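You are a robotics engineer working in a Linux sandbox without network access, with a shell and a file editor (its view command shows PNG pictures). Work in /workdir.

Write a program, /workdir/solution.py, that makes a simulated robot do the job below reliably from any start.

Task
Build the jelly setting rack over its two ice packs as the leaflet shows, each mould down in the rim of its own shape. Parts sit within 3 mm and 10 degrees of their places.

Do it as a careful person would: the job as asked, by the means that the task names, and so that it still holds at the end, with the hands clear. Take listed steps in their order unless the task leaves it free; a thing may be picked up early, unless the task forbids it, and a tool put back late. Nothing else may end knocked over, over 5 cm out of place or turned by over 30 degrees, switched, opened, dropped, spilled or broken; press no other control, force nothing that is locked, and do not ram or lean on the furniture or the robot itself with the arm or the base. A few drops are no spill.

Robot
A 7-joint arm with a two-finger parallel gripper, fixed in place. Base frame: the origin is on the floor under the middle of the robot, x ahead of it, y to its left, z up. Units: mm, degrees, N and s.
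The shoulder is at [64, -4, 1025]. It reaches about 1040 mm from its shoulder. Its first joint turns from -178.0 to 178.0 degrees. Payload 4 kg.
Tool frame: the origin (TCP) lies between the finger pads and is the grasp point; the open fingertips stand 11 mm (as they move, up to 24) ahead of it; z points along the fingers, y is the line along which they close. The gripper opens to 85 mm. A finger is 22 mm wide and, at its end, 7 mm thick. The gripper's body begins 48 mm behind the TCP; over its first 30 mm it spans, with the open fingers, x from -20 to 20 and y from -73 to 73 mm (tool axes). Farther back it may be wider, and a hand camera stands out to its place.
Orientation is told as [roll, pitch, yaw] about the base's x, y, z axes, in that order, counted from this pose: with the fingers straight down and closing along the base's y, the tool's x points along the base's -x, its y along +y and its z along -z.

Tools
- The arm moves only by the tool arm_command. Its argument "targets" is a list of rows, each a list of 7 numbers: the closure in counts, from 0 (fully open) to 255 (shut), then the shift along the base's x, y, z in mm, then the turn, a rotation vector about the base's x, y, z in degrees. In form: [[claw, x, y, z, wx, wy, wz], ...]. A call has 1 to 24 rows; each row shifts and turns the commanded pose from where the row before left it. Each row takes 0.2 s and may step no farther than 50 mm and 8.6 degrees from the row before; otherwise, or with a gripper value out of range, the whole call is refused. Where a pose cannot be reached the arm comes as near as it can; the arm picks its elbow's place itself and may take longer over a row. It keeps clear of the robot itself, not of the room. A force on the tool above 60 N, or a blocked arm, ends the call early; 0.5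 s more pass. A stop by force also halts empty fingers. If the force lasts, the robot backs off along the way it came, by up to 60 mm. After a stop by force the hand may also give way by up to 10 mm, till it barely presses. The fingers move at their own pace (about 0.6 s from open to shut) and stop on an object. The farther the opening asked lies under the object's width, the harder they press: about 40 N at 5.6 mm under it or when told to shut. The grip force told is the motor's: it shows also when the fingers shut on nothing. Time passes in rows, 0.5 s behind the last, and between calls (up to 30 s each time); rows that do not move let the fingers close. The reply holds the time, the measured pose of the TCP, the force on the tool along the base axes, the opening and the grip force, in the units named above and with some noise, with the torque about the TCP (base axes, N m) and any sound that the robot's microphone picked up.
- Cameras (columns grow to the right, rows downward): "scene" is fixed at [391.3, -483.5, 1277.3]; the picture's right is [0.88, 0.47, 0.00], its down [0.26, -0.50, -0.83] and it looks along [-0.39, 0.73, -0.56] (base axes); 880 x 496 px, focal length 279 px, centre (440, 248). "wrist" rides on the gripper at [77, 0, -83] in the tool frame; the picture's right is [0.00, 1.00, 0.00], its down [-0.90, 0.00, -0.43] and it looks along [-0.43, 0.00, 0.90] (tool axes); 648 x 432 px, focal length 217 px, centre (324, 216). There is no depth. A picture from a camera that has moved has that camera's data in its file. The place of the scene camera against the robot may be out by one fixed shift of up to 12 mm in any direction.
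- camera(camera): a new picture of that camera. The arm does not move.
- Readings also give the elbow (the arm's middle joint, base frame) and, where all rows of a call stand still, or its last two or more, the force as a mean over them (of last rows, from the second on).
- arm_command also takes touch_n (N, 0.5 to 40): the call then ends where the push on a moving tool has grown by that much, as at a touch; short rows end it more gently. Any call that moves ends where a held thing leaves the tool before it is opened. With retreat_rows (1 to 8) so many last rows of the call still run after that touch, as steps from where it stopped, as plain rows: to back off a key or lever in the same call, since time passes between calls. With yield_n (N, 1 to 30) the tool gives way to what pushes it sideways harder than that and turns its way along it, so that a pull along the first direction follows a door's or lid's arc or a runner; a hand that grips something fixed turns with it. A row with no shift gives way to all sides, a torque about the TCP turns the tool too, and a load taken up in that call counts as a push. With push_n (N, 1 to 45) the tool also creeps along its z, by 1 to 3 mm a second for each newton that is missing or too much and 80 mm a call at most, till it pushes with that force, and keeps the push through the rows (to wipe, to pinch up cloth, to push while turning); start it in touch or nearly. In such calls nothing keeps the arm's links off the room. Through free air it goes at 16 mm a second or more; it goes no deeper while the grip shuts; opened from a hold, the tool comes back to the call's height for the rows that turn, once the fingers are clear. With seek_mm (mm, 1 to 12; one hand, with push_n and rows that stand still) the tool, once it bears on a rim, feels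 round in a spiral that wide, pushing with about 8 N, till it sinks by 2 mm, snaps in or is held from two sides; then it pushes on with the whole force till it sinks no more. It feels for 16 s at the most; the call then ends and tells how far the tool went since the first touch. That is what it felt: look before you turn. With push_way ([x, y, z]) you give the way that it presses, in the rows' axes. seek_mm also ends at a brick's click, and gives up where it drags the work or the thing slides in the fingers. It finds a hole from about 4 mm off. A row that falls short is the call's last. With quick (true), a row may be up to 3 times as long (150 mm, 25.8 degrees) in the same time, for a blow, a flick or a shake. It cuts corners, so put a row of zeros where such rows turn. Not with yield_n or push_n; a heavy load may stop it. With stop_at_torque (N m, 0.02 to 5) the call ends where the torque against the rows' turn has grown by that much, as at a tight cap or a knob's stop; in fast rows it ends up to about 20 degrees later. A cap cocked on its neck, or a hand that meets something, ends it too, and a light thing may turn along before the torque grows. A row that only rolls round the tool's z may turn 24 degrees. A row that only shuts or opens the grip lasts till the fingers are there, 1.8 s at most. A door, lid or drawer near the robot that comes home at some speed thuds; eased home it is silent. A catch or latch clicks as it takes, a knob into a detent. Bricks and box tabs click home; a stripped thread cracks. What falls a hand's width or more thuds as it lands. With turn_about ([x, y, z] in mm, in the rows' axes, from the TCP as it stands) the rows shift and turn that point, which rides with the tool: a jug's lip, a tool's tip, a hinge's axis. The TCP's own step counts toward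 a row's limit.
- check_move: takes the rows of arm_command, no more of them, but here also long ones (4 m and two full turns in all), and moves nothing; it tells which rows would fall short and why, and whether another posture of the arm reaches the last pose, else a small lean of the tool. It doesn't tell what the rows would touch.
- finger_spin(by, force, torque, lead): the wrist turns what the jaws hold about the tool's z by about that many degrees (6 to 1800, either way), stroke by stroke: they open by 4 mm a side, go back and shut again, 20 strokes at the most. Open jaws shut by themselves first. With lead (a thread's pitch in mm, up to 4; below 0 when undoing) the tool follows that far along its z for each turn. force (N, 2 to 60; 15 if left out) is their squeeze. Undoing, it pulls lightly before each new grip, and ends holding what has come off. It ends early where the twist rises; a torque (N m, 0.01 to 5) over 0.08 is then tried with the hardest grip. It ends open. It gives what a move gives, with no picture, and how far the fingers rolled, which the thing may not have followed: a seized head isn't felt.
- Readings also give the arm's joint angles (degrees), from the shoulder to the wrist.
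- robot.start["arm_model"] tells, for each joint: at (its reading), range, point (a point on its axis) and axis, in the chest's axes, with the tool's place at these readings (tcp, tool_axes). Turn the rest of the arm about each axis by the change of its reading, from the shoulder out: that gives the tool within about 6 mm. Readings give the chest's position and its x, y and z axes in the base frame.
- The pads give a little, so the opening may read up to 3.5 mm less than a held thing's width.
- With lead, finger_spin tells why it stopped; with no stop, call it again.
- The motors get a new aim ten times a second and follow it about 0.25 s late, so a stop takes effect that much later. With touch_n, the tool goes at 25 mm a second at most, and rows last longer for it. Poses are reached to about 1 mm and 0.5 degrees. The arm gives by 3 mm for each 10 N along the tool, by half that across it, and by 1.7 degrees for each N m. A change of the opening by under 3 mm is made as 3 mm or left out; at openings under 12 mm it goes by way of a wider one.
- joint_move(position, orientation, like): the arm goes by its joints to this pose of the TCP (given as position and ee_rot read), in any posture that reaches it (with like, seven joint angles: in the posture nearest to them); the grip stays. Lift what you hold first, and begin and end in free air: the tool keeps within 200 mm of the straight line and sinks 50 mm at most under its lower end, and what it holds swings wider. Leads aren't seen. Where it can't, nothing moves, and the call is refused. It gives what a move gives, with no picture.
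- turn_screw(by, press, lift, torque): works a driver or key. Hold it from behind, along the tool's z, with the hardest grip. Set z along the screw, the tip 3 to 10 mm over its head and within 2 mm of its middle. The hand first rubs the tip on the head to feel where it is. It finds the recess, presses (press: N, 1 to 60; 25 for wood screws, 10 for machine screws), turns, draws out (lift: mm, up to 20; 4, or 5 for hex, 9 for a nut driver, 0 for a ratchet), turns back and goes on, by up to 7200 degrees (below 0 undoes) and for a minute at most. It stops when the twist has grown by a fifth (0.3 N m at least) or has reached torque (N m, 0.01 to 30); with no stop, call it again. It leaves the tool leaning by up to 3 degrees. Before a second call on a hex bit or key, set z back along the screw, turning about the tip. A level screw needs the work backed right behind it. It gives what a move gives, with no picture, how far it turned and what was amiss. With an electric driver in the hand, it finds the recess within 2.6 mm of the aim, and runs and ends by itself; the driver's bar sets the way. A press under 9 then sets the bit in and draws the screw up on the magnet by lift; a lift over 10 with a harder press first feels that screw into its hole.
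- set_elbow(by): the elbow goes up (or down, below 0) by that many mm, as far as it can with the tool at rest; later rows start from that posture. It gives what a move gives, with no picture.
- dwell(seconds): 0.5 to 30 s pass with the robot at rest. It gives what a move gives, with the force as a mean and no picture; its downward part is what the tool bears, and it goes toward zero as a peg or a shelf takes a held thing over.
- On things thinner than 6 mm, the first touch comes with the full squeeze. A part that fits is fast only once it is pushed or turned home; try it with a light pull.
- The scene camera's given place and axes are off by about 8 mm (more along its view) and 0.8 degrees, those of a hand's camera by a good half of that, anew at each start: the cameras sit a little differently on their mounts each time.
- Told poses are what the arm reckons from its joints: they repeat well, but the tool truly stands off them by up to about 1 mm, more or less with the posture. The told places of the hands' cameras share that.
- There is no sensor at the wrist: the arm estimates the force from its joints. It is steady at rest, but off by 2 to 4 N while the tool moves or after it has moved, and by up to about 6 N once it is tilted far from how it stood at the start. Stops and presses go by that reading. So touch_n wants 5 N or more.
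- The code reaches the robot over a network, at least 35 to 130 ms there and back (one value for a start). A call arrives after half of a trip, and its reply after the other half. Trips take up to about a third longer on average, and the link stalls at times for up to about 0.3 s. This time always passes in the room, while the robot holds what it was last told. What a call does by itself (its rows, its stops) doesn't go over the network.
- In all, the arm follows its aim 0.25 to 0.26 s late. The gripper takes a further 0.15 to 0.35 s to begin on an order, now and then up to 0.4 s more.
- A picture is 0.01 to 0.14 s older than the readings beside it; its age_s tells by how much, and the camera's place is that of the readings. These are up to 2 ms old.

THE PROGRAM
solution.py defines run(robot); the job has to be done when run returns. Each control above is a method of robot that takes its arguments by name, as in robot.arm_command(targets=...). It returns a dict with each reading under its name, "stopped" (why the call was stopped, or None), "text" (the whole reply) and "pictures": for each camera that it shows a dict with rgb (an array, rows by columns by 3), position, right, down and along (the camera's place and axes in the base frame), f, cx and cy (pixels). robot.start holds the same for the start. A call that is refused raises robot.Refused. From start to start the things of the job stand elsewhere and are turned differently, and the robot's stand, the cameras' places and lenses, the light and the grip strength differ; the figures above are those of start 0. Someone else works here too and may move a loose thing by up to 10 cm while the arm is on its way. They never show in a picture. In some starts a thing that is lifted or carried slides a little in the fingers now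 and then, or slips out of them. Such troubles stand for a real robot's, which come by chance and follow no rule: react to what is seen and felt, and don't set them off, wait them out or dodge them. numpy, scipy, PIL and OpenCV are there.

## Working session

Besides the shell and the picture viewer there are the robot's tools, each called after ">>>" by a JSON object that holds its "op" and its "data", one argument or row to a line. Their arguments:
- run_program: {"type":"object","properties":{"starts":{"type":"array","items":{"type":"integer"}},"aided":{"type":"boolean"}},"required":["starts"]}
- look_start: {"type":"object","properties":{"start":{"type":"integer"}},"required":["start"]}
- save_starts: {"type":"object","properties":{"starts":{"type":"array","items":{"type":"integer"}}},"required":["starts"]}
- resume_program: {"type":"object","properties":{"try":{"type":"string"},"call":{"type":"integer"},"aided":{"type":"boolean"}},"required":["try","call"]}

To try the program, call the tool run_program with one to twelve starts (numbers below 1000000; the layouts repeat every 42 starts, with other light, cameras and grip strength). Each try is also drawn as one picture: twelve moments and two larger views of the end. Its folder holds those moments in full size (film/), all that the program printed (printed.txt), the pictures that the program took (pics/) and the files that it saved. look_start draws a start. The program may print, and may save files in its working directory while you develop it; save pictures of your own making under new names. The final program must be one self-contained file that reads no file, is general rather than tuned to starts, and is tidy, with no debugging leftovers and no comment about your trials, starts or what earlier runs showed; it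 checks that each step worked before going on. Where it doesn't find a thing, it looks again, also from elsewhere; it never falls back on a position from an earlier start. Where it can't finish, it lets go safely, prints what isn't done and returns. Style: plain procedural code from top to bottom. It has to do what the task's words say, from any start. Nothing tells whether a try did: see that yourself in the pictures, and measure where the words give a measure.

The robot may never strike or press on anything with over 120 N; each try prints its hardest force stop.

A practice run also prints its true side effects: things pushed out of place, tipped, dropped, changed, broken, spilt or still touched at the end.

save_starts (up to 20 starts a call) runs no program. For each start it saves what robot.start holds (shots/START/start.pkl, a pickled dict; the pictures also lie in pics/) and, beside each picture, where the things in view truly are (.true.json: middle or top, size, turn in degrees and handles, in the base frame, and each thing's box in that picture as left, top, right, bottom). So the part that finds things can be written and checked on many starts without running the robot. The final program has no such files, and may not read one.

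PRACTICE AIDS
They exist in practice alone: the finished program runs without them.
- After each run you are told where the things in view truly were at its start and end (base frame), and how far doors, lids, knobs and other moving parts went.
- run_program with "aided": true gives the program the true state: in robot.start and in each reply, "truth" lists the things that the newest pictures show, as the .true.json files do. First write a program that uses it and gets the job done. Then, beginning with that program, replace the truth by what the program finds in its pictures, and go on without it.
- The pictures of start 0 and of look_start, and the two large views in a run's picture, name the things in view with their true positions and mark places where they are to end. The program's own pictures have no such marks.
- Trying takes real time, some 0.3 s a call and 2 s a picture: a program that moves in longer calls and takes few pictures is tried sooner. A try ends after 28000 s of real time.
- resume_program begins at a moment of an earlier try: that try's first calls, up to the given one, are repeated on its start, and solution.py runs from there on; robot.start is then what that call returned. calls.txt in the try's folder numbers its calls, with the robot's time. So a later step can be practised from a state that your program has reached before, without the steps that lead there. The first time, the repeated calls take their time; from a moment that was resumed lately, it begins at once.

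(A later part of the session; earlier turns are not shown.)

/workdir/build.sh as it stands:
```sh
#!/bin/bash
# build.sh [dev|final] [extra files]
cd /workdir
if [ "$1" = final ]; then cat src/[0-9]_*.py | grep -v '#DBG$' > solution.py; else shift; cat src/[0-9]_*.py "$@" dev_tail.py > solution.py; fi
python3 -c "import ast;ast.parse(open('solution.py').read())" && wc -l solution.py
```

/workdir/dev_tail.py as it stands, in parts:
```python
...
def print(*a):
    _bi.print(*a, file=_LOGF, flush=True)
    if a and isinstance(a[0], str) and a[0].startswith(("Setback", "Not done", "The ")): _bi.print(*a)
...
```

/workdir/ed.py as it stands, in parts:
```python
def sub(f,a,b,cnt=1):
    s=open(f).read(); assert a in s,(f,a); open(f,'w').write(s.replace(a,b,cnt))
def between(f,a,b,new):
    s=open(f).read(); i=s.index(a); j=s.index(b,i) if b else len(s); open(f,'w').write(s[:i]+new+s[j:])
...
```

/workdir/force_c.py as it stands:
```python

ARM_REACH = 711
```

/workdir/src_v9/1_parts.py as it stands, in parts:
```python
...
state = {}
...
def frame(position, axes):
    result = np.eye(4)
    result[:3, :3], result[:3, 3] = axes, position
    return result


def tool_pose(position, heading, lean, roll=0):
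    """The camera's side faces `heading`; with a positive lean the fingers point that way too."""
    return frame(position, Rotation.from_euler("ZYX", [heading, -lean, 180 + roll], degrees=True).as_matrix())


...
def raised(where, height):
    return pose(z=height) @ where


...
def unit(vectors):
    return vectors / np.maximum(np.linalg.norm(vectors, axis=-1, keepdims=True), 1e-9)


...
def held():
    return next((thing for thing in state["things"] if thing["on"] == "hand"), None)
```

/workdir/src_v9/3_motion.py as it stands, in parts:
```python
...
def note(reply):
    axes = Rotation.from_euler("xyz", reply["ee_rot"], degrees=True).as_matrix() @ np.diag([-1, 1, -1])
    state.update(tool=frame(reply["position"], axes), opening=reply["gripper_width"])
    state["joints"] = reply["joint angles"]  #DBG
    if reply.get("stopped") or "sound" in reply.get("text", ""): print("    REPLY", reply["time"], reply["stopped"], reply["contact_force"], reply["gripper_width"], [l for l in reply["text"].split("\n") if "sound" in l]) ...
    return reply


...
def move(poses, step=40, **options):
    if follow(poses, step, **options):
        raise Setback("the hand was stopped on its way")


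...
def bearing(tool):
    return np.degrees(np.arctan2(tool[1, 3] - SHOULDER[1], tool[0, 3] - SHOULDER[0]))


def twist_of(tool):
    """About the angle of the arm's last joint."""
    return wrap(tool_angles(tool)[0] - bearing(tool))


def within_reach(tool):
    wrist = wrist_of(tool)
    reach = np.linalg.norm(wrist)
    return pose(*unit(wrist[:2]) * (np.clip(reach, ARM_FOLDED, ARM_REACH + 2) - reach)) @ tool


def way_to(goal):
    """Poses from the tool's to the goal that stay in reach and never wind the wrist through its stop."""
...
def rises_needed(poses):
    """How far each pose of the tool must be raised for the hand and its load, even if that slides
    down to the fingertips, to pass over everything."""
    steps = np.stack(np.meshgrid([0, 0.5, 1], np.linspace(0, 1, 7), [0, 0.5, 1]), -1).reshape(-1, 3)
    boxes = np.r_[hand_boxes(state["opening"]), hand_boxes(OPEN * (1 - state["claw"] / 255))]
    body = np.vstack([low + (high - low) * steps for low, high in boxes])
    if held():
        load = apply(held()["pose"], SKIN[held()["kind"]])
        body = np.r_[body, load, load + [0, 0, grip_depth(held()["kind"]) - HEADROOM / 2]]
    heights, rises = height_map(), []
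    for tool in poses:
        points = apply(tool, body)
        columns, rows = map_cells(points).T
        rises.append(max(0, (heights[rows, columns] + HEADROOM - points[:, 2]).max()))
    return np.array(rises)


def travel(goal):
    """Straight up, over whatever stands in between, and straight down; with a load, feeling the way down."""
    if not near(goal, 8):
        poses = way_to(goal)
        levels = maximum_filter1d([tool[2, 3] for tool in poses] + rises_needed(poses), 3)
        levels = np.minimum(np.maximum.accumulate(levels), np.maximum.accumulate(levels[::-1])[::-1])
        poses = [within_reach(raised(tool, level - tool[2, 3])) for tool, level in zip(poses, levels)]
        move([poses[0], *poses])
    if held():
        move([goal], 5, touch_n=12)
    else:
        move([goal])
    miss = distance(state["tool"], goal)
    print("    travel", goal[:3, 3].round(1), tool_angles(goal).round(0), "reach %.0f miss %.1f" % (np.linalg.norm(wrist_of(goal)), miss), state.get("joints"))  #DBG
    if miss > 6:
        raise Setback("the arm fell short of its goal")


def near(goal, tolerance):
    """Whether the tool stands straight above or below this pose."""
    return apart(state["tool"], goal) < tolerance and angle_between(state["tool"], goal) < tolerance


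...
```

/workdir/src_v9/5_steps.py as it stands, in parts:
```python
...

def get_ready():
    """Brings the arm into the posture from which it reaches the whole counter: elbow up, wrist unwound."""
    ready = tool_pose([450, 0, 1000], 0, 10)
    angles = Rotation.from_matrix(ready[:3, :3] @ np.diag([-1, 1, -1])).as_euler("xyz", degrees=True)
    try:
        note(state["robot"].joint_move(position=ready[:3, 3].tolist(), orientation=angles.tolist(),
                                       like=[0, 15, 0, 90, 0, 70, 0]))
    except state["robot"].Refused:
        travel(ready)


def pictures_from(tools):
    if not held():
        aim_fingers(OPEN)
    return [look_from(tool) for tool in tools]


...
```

>>> {"op": "resume_program", "data": {
  "try": "032_start107",
  "call": 113
}}

```text
start 107: the program ran to its end; ended at 208 s after 3 calls; force stops 0; side effects: none; picture: runs/033_start107/film.png
truly, at the start (base frame, mm): ice pan middle [743.0, 312.0, 759.0], turned -80.0 degrees; flat ice pack middle [537.0, 406.0, 753.0], turned -95.0 degrees; flat ice pack middle [531.0, 330.0, 753.0], turned -95.0 degrees; mould deck middle [566.0, 638.0, 761.0], turned -92.0 degrees; deep heart mould middle [619.0, 66.0, 755.0], turned -88.0 degrees; deep heart mould middle [544.0, 63.0, 755.0], turned -88.0 degrees; deep star mould middle [551.0, -87.0, 755.0], turned -88.0 degrees; deep star mould middle [695.0, 69.0, 755.0], turned -88.0 degrees; deep leaf mould middle [699.0, -81.0, 755.0], turned -88.0 degrees; deep leaf mould middle [624.0, -84.0, 755.0], turned -88.0 degrees; mould deck middle [722.0, 633.0, 761.0], turned -92.0 degrees; deep square mould middle [771.0, -3.0, 755.0], turned -88.0 degrees; deep square mould middle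 [696.0, -6.0, 755.0], turned -88.0 degrees; deep triangle mould middle [551.0, -12.0, 755.0], turned -88.0 degrees; deep triangle mould middle [772.0, 72.0, 755.0], turned -88.0 degrees; deep hexagon mould middle [621.0, -9.0, 755.0], turned -88.0 degrees
truly, at the end (base frame, mm): ice pan middle [743.0, 312.0, 759.0], turned -80.0 degrees; mould deck middle [742.0, 312.0, 786.0], turned -79.0 degrees; deep heart mould middle [619.0, 66.0, 755.0], turned -88.0 degrees; deep heart mould middle [544.0, 63.0, 755.0], turned -88.0 degrees; deep star mould middle [551.0, -87.0, 755.0], turned -88.0 degrees; deep star mould middle [781.0, 319.0, 783.0], turned -80.0 degrees; deep leaf mould middle [699.0, -81.0, 755.0], turned -88.0 degrees; deep leaf mould middle [624.0, -84.0, 755.0], turned -88.0 degrees; mould deck middle [722.0, 633.0, 761.0], turned -92.0 degrees; deep square mould middle [771.0, -3.0, 755.0], turned -88.0 degrees; deep square mould middle [696.0, -6.0, 755.0], turned -88.0 degrees; deep triangle mould middle [551.0, -12.0, 755.0], turned -88.0 degrees; deep triangle mould middle [772.0, 72.0, 755.0], turned -88.0 degrees; deep hexagon mould middle [621.0, -9.0, 755.0], turned -88.0 degrees; deep hexagon mould middle [774.0, -78.0, 755.0], turned -88.0 degrees; rack leg middle [506.0, 260.0, 778.0], turned -95.0 degrees
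start [547.5 -88.7 816.6] [20. 10. -0.] [22.9, 49.4, 60.2, 105.5, 116.7, -56.2, -93.6]
high [ 546.8  -88.5 1039.7] [30.6, 34.0, 76.0, 85.5, 138.2, -81.6, -114.1]
same time: 205.6
position: [547.4, -88.4, 1039.5]
ee_rot: [0.1, 10.2, -159.8]
contact_force: [0.1, -1.0, 0.7]
torque: [0.33, 0.06, -0.1]
gripper_width: 58.8
finger_force: 0.0
joint angles: [-15.7, 20.1, -2.5, 84.0, -5.1, 67.5, 35.3]
elbow: [197.0, -44.0, 1420.1]
chest position: [0.0, 0.1, 1024.9]
chest axes: [[1.0, 0.0, 0.0], [0.0, 1.0, 0.0], [0.0, 0.0, 1.0]]
ready time: 208.3
position: [449.9, 0.1, 1000.6]
ee_rot: [0.2, 10.1, -179.8]
contact_force: [0.7, -0.4, 0.6]
torque: [0.18, 0.06, -0.07]
gripper_width: 58.8
finger_force: 0.0
joint angles: [-14.3, 7.9, -16.1, 108.2, 3.2, 54.2, -2.9]
elbow: [113.0, -18.9, 1442.1]
chest position: [0.0, 0.1, 1024.9]
chest axes: [[1.0, 0.0, 0.0], [0.0, 1.0, 0.0], [0.0, 0.0, 1.0]]
```

```bash
cd /workdir && python3 - <<'E'
from ed import *
sub(M,'''    state.update(tool=frame(reply["position"], axes), opening=reply["gripper_width"])
    state["joints"] = reply["joint angles"]  #DBG
''','''    state.update(tool=frame(reply["position"], axes), opening=reply["gripper_width"], joints=reply["joint angles"])
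''')
between(M,'def travel(goal):','    if held():\n        move([goal], 5','''def fly_over(goal):
    """Straight up and over whatever stands in between, until the tool is above the goal."""
    poses = way_to(goal)
    levels = maximum_filter1d([tool[2, 3] for tool in poses] + rises_needed(poses), 3)
    levels = np.minimum(np.maximum.accumulate(levels), np.maximum.accumulate(levels[::-1])[::-1])
    poses = [within_reach(raised(tool, level - tool[2, 3])) for tool, level in zip(poses, levels)]
    move([poses[0], *poses])


def unwind(tool):
    """Goes to a pose in free air, into the posture that reaches the whole counter: elbow up, wrist unwound."""
    angles = Rotation.from_matrix(tool[:3, :3] @ np.diag([-1, 1, -1])).as_euler("xyz", degrees=True)
    try:
        note(state["robot"].joint_move(position=tool[:3, 3].tolist(), orientation=angles.tolist(),
                                       like=[float(bearing(tool)), 15, 0, 90, 0, 70, float(twist_of(tool))]))
    except state["robot"].Refused:
        fly_over(tool)


def travel(goal):
    """Goes to a pose from above; with a load, feeling the way down."""
    if not near(goal, 8):
        fly_over(goal)
        if state["joints"][5] < -25 and abs(state["joints"][4]) > 70:  # the wrist has turned over
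            print("    UNWIND", state["joints"], bool(held()))  #DBG
            high = frame([*unit(goal[:2, 3]) * 540, state["counter"] + 300], goal[:3, :3])
            fly_over(high)
            unwind(high)
            fly_over(goal)
''')
between(S,'def get_ready():','def pictures_from','')
sub(S,'        get_ready()\n','        unwind(tool_pose([450, 0, 1000], 0, 10))\n')
E
sed -n '/^def fly_over/,/^def near/p' src/3_motion.py; ./build.sh dev force_c.py
```

```text
def fly_over(goal):
    """Straight up and over whatever stands in between, until the tool is above the goal."""
    poses = way_to(goal)
    levels = maximum_filter1d([tool[2, 3] for tool in poses] + rises_needed(poses), 3)
    levels = np.minimum(np.maximum.accumulate(levels), np.maximum.accumulate(levels[::-1])[::-1])
    poses = [within_reach(raised(tool, level - tool[2, 3])) for tool, level in zip(poses, levels)]
    move([poses[0], *poses])


def unwind(tool):
    """Goes to a pose in free air, into the posture that reaches the whole counter: elbow up, wrist unwound."""
    angles = Rotation.from_matrix(tool[:3, :3] @ np.diag([-1, 1, -1])).as_euler("xyz", degrees=True)
    try:
        note(state["robot"].joint_move(position=tool[:3, 3].tolist(), orientation=angles.tolist(),
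                                       like=[float(bearing(tool)), 15, 0, 90, 0, 70, float(twist_of(tool))]))
    except state["robot"].Refused:
        fly_over(tool)


def travel(goal):
    """Goes to a pose from above; with a load, feeling the way down."""
    if not near(goal, 8):
        fly_over(goal)
        if state["joints"][5] < -25 and abs(state["joints"][4]) > 70:  # the wrist has turned over
            print("    UNWIND", state["joints"], bool(held()))  #DBG
            high = frame([*unit(goal[:2, 3]) * 540, state["counter"] + 300], goal[:3, :3])
            fly_over(high)
            unwind(high)
            fly_over(goal)
    if held():
        move([goal], 5, touch_n=12)
    else:
        move([goal])
    miss = distance(state["tool"], goal)
    print("    travel", goal[:3, 3].round(1), tool_angles(goal).round(0), "reach %.0f miss %.1f" % (np.linalg.norm(wrist_of(goal)), miss), state.get("joints"))  #DBG
    if miss > 6:
        raise Setback("the arm fell short of its goal")


def near(goal, tolerance):
1509 solution.py
```

>>> {"op": "run_program", "data": {
  "starts": [107,149],
  "aided": true
}}

```text
start 107: the program ran to its end; ended at 744 s after 467 calls; force stops 0; side effects: none; picture: runs/034_start107/film.png
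truly, at the start (base frame, mm): ice pan middle [743.0, 312.0, 759.0], turned -80.0 degrees; flat ice pack middle [537.0, 406.0, 753.0], turned -95.0 degrees; flat ice pack middle [531.0, 330.0, 753.0], turned -95.0 degrees; mould deck middle [566.0, 638.0, 761.0], turned -92.0 degrees; deep heart mould middle [619.0, 66.0, 755.0], turned -88.0 degrees; deep heart mould middle [544.0, 63.0, 755.0], turned -88.0 degrees; deep star mould middle [551.0, -87.0, 755.0], turned -88.0 degrees; deep star mould middle [695.0, 69.0, 755.0], turned -88.0 degrees; deep leaf mould middle [699.0, -81.0, 755.0], turned -88.0 degrees; deep leaf mould middle [624.0, -84.0, 755.0], turned -88.0 degrees; mould deck middle [722.0, 633.0, 761.0], turned -92.0 degrees; deep square mould middle [771.0, -3.0, 755.0], turned -88.0 degrees; deep square mould middle [696.0, -6.0, 755.0], turned -88.0 degrees; deep triangle mould middle [551.0, -12.0, 755.0], turned -88.0 degrees; deep triangle mould middle [772.0, 72.0, 755.0], turned -88.0 degrees; deep hexagon mould middle [621.0, -9.0, 755.0], turned -88.0 degrees
truly, at the end (base frame, mm): ice pan middle [743.0, 312.0, 759.0], turned -80.0 degrees; mould deck middle [742.0, 313.0, 786.0], turned -80.0 degrees; mould deck middle [741.0, 313.0, 846.0], turned -79.0 degrees; deep square mould middle [766.0, 378.0, 843.0], turned -80.0 degrees; deep square mould middle [715.0, 251.0, 843.0], turned -80.0 degrees; deep triangle mould middle [706.0, 310.0, 843.0], turned -20.0 degrees; deep triangle mould middle [781.0, 321.0, 843.0], turned -80.0 degrees; deep hexagon mould middle [788.0, 263.0, 843.0], turned -139.0 degrees; deep hexagon mould middle [694.0, 363.0, 843.0], turned -79.0 degrees; rack leg middle [778.0, 420.0, 803.0],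 turned -54.0 degrees; rack leg middle [705.0, 206.0, 803.0], turned -84.0 degrees; rack leg middle [670.0, 400.0, 803.0], turned -84.0 degrees; rack leg middle [814.0, 227.0, 803.0], turned -84.0 degrees; ice tray middle [530.0, 319.0, 748.0], turned -95.0 degrees; shapes tray middle [658.0, -8.0, 748.0], turned -88.0 degrees; leaflet middle [960.0, 324.0, 873.0], turned -93.0 degrees
The rack is built.

start 149: the program ran to its end; ended at 800 s after 492 calls; force stops 0; side effects: none; picture: runs/034_start149/film.png
truly, at the start (base frame, mm): ice pan middle [743.0, 312.0, 759.0], turned -80.0 degrees; flat ice pack middle [538.0, 406.0, 753.0], turned -95.0 degrees; flat ice pack middle [531.0, 330.0, 753.0], turned -95.0 degrees; mould deck middle [566.0, 638.0, 761.0], turned -92.0 degrees; deep heart mould middle [619.0, 66.0, 755.0], turned -88.0 degrees; deep heart mould middle [544.0, 63.0, 755.0], turned -88.0 degrees; deep star mould middle [551.0, -87.0, 755.0], turned -88.0 degrees; deep star mould middle [695.0, 68.0, 755.0], turned -88.0 degrees; deep leaf mould middle [699.0, -81.0, 755.0], turned -88.0 degrees; deep leaf mould middle [624.0, -84.0, 755.0], turned -88.0 degrees; mould deck middle [722.0, 633.0, 761.0], turned -92.0 degrees; deep square mould middle [771.0, -4.0, 755.0], turned -88.0 degrees; deep square mould middle [696.0, -7.0, 755.0], turned -88.0 degrees; deep triangle mould middle [550.0, -12.0, 755.0], turned -88.0 degrees; deep triangle mould middle [772.0, 72.0, 755.0], turned -88.0 degrees; deep hexagon mould middle [621.0, -9.0, 755.0], turned -88.0 degrees
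truly, at the end (base frame, mm): ice pan middle [743.0, 312.0, 759.0], turned -80.0 degrees; mould deck middle [742.0, 312.0, 786.0], turned -80.0 degrees; deep heart mould middle [715.0, 249.0, 783.0], turned 101.0 degrees; deep star mould middle [706.0, 305.0, 783.0], turned -115.0 degrees; deep leaf mould middle [790.0, 262.0, 783.0], turned -77.0 degrees; deep leaf mould middle [695.0, 362.0, 783.0], turned -80.0 degrees; mould deck middle [741.0, 312.0, 846.0], turned -80.0 degrees; deep square mould middle [767.0, 377.0, 843.0], turned -80.0 degrees; deep square mould middle [716.0, 249.0, 843.0], turned -80.0 degrees; deep triangle mould middle [707.0, 310.0, 843.0], turned -20.0 degrees; deep triangle mould middle [782.0, 321.0, 843.0], turned -80.0 degrees; deep hexagon mould middle [789.0, 262.0, 843.0], turned -140.0 degrees; deep hexagon mould middle [694.0, 363.0, 843.0], turned -80.0 degrees; rack leg middle [778.0, 418.0, 803.0], turned -49.0 degrees; rack leg middle [705.0, 206.0, 803.0], turned -84.0 degrees; rack leg middle [670.0, 399.0, 803.0], turned -54.0 degrees
Setback: the pack has slipped.
The pack has slipped out of the fingers.
The rack is built.
```

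```bash
cd /workdir; ./lg.sh 034_start107 034_start149 | grep -v AIM; for s in 107 149; do grep -E "plan |UNWIND" runs/034_start$s/log.txt | awk '$(NF-4)>3.5 || /UNW/' | tr '\n' ';'; echo; done; ./build.sh dev
```

```text
== 034_start107
  PULL 0 (565.6 638.6 743.1 y88.1 t0.0)
  CHECK white deck [ 0.3 -0.9 -0.1] turn -0.3 tilt 0.0 q 0.54 19
  UNWIND [32.5, 54.8, 54.4, 88.5, 110.9, -52.4, -114.7] False
  CHECK post [0.1 0.7 2.2] turn 0.0 tilt 2.1 q 0.77 61
  PULL 165 (721.4 633.4 743.1 y88.2 t0.0)
  nearby teal deck (557.8 638.3 743.1 y88.1 t0.0) -> (570.5 639.1 743.1 y87.6 t0.0) q 0.80
  PULL 0 (570.5 639.1 743.1 y87.6 t0.0)
  The rack is built.
  real seconds 876.8792998790741 cpu 74.202816802 sim None
== 034_start149
  REPLY 82.4 stopped in row 5: the held thing left the tool; the commanded pose is now the measured one [0.8, -0 [0.8, -0.7, 0.1] 39.1 []
  Setback: the pack has slipped.
  The pack has slipped out of the fingers.
  fallen pack (530.1 330.3 743.4 y86.9 t1.4) 0.93
  fallen pack (530.1 330.3 743.4 y86.9 t1.4) 0.93
  fallen pack (532.6 402.3 752.4 y86.4 t17.1) 0.51
  fallen pack (530.1 330.3 743.4 y86.9 t1.4) 0.93
  fallen pack (531.3 403.8 760.5 y88.4 t19.2) 0.51
  fallen pack (530.1 330.4 743.3 y86.9 t1.3) 0.93
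  SEARCH pack (530.0 330.5 743.2 y87.0 t0.1) q 0.93
  held pack firm [1.8 -0.6 1.1 | -0.0 2.0 0.3] q 0.66 slid [-2.5 -0.5 5.5 | 0.2 -0.5 0.1] q 0.91 14 || flat ice pack [-2. 0.1 4.6] yaw -0 tilt 0 mine 0.3 14
  PULL 0 (566.4 637.9 743.2 y88.1 t0.0)
  held white deck firm [0.4 -0.7 0.6 | 0.1 -0.1 0.1] q 0.53 slid [0.4 -0.6 0.8 | 0.1 -0.3 0.1] q 0.56 22 || mould deck [-0.8 -0.1 0.5] yaw -0 tilt 0 mine 0.1 22
  held white deck firm [-0.0 0.2 -0.0 | -0.0 0.1 0.0] q 0.56 slid [-0.0 0.2 -0.0 | -0.0 0.1 0.0] q 0.56 23 || mould deck [-0.1 0.1 -0.7] yaw -0 tilt 1 mine 0.2 23
  UNWIND [33.4, 56.2, 57.5, 88.4, 108.4, -54.9, -113.6] False
  held leaf firm [0.1 -0.1 -0.4 | 0.1 -0.1 -1.4] q 0.72 slid [-3.1 0.3 0.1 | 0.6 -0.7 -2.7] q 0.82 35 || deep leaf mould [-0.8 -0.8 -2.3] yaw -24 tilt 1 mine 0.2 35
  CHECK post [ 0.3 -0.2 0.4] turn 0.0 tilt 3.7 q 0.61 56
  nearby post (502.3 218.3 753.2 y-0.1 t0.0) -> (506.7 218.4 753.2 y0.0 t0.0) q 0.67
  PULL 165 (722.1 632.6 743.2 y88.2 t0.0)
  nearby teal deck (557.4 638.5 743.2 y88.0 t0.0) -> (570.6 639.0 743.2 y86.3 t0.0) q 0.70
  PULL 0 (570.6 639.0 743.2 y86.3 t0.0)
  The rack is built.
  real seconds 956.8165183067322 cpu 78.048047689 sim None
  plan white deck cost 7.6 width 56.0 slack 14.0;    UNWIND [32.5, 54.8, 54.4, 88.5, 110.9, -52.4, -114.7] False;  plan leaf cost 4.9 width 32.8 slack 14.0;  plan leaf cost 4.2 width 32.8 slack 14.0;  plan teal deck cost 8.4 width 56.0 slack 14.0;  plan triangle cost 11.1 width 39.0 slack 14.0;
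  plan white deck cost 7.6 width 56.0 slack 14.0;    UNWIND [33.4, 56.2, 57.5, 88.4, 108.4, -54.9, -113.6] False;  plan leaf cost 4.9 width 32.8 slack 14.0;  plan leaf cost 4.2 width 32.8 slack 14.0;  plan teal deck cost 9.2 width 8.0 slack 14.0;  plan triangle cost 11.2 width 39.0 slack 14.0;
1507 solution.py
```

View /workdir/runs/034_start107/film.png

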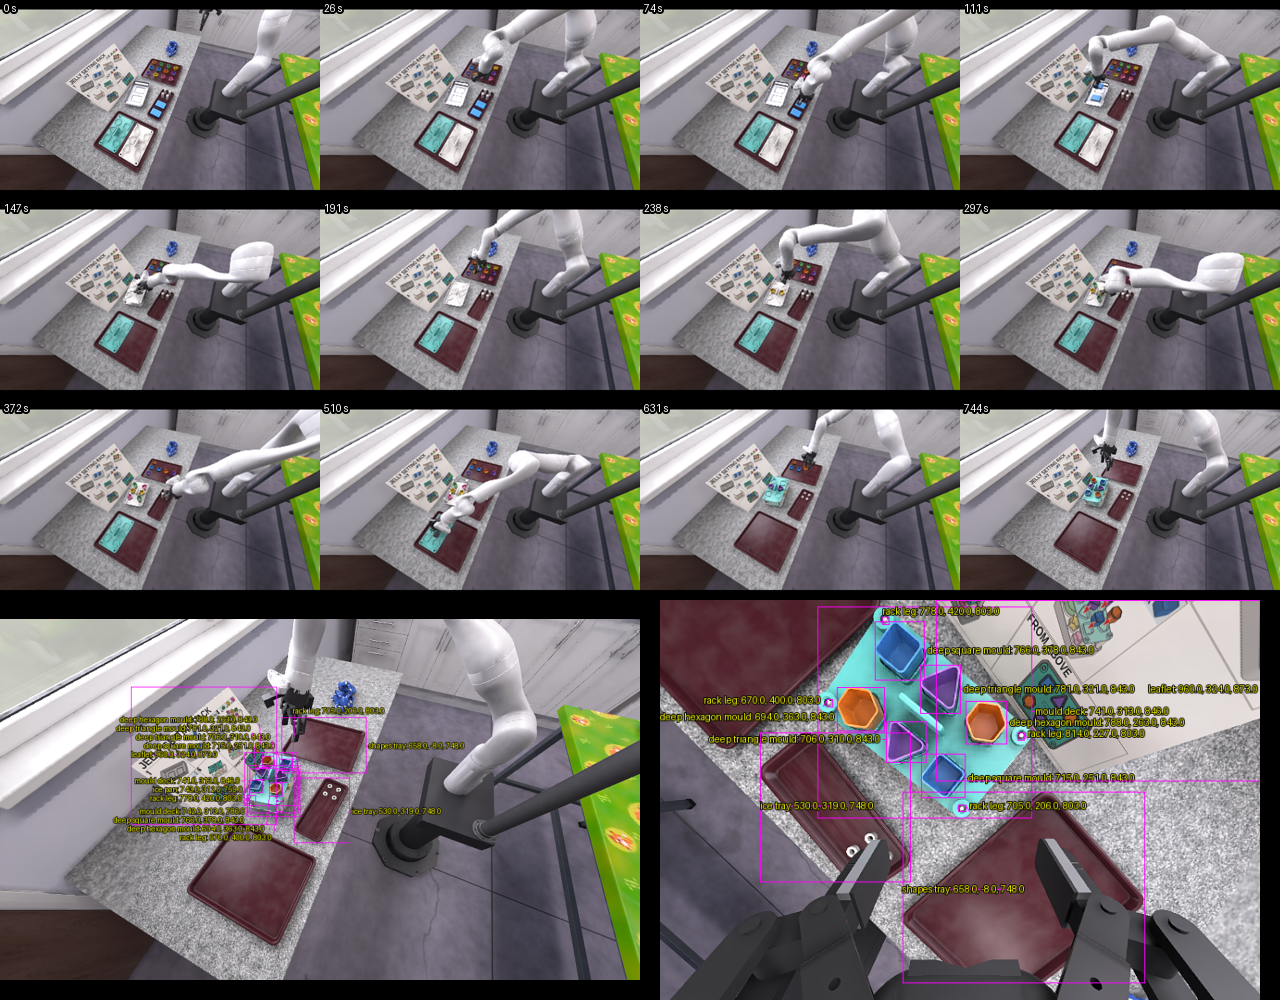

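```bash
cd /workdir; ls; cat build.sh; wc -l src/*.py; ls runs | tail -20
```

```text
build.sh
cal0.py
cal6.pkl
cal_all.pkl
cfg.py
chk_017_start54.pkl
chk_024_start144.pkl
cyc.py
dev_tail.py
e1.py
ed.py
exp1.py
force_a.py
force_b.py
force_c.py
geo.py
held.pkl
inject.py
inject2.py
inject3.py
inject4.py
layouts.pkl
lg.sh
lib0.py
m0.py
m1.py
m2.py
m3.py
mkheld.py
mont.py
o1.txt
o2.txt
o3.txt
off.py
outl.pkl
pics
runs
shapes.pkl
shots
show.py
slides.py
solution.py
src
src_v2
src_v3
src_v4
src_v5
src_v6
src_v7
src_v8
src_v9
start0
stock.pkl
stock_0.pkl
stock_1.pkl
stock_10.pkl
stock_12.pkl
stock_14.pkl
stock_16.pkl
stock_18.pkl
stock_2.pkl
stock_3.pkl
stock_5.pkl
stock_7.pkl
stock_9.pkl
t1.py
t10.py
t11.py
t12.py
t13.py
t14.py
t15.py
t16.py
t17.py
t18.py
t19.py
t2.py
t20.py
t21.py
t22.py
t23.py
t24.py
t25.py
t26.py
t27.py
t28.py
t29.py
t3.py
t4.py
t5.py
t6.py
t7.py
t8.py
t9.py
theld.py
tops.pkl
view
x_survey.py
#!/bin/bash
# build.sh [dev|final] [extra files]
cd /workdir
if [ "$1" = final ]; then cat src/[0-9]_*.py | grep -v '#DBG$' > solution.py; else shift; cat src/[0-9]_*.py "$@" dev_tail.py > solution.py; fi
python3 -c "import ast;ast.parse(open('solution.py').read())" && wc -l solution.py
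  327 src/1_parts.py
  434 src/2_vision.py
  186 src/3_motion.py
  102 src/4_plan.py
  413 src/5_steps.py
 1462 total
029_start21
029_start22
029_start23
029_start24
029_start25
030_start211
030_start218
030_start228
030_start65
031_start218
031_start219
031_start228
031_start65
032_start107
032_start260
032_start261
032_start270
033_start107
034_start107
034_start149
```

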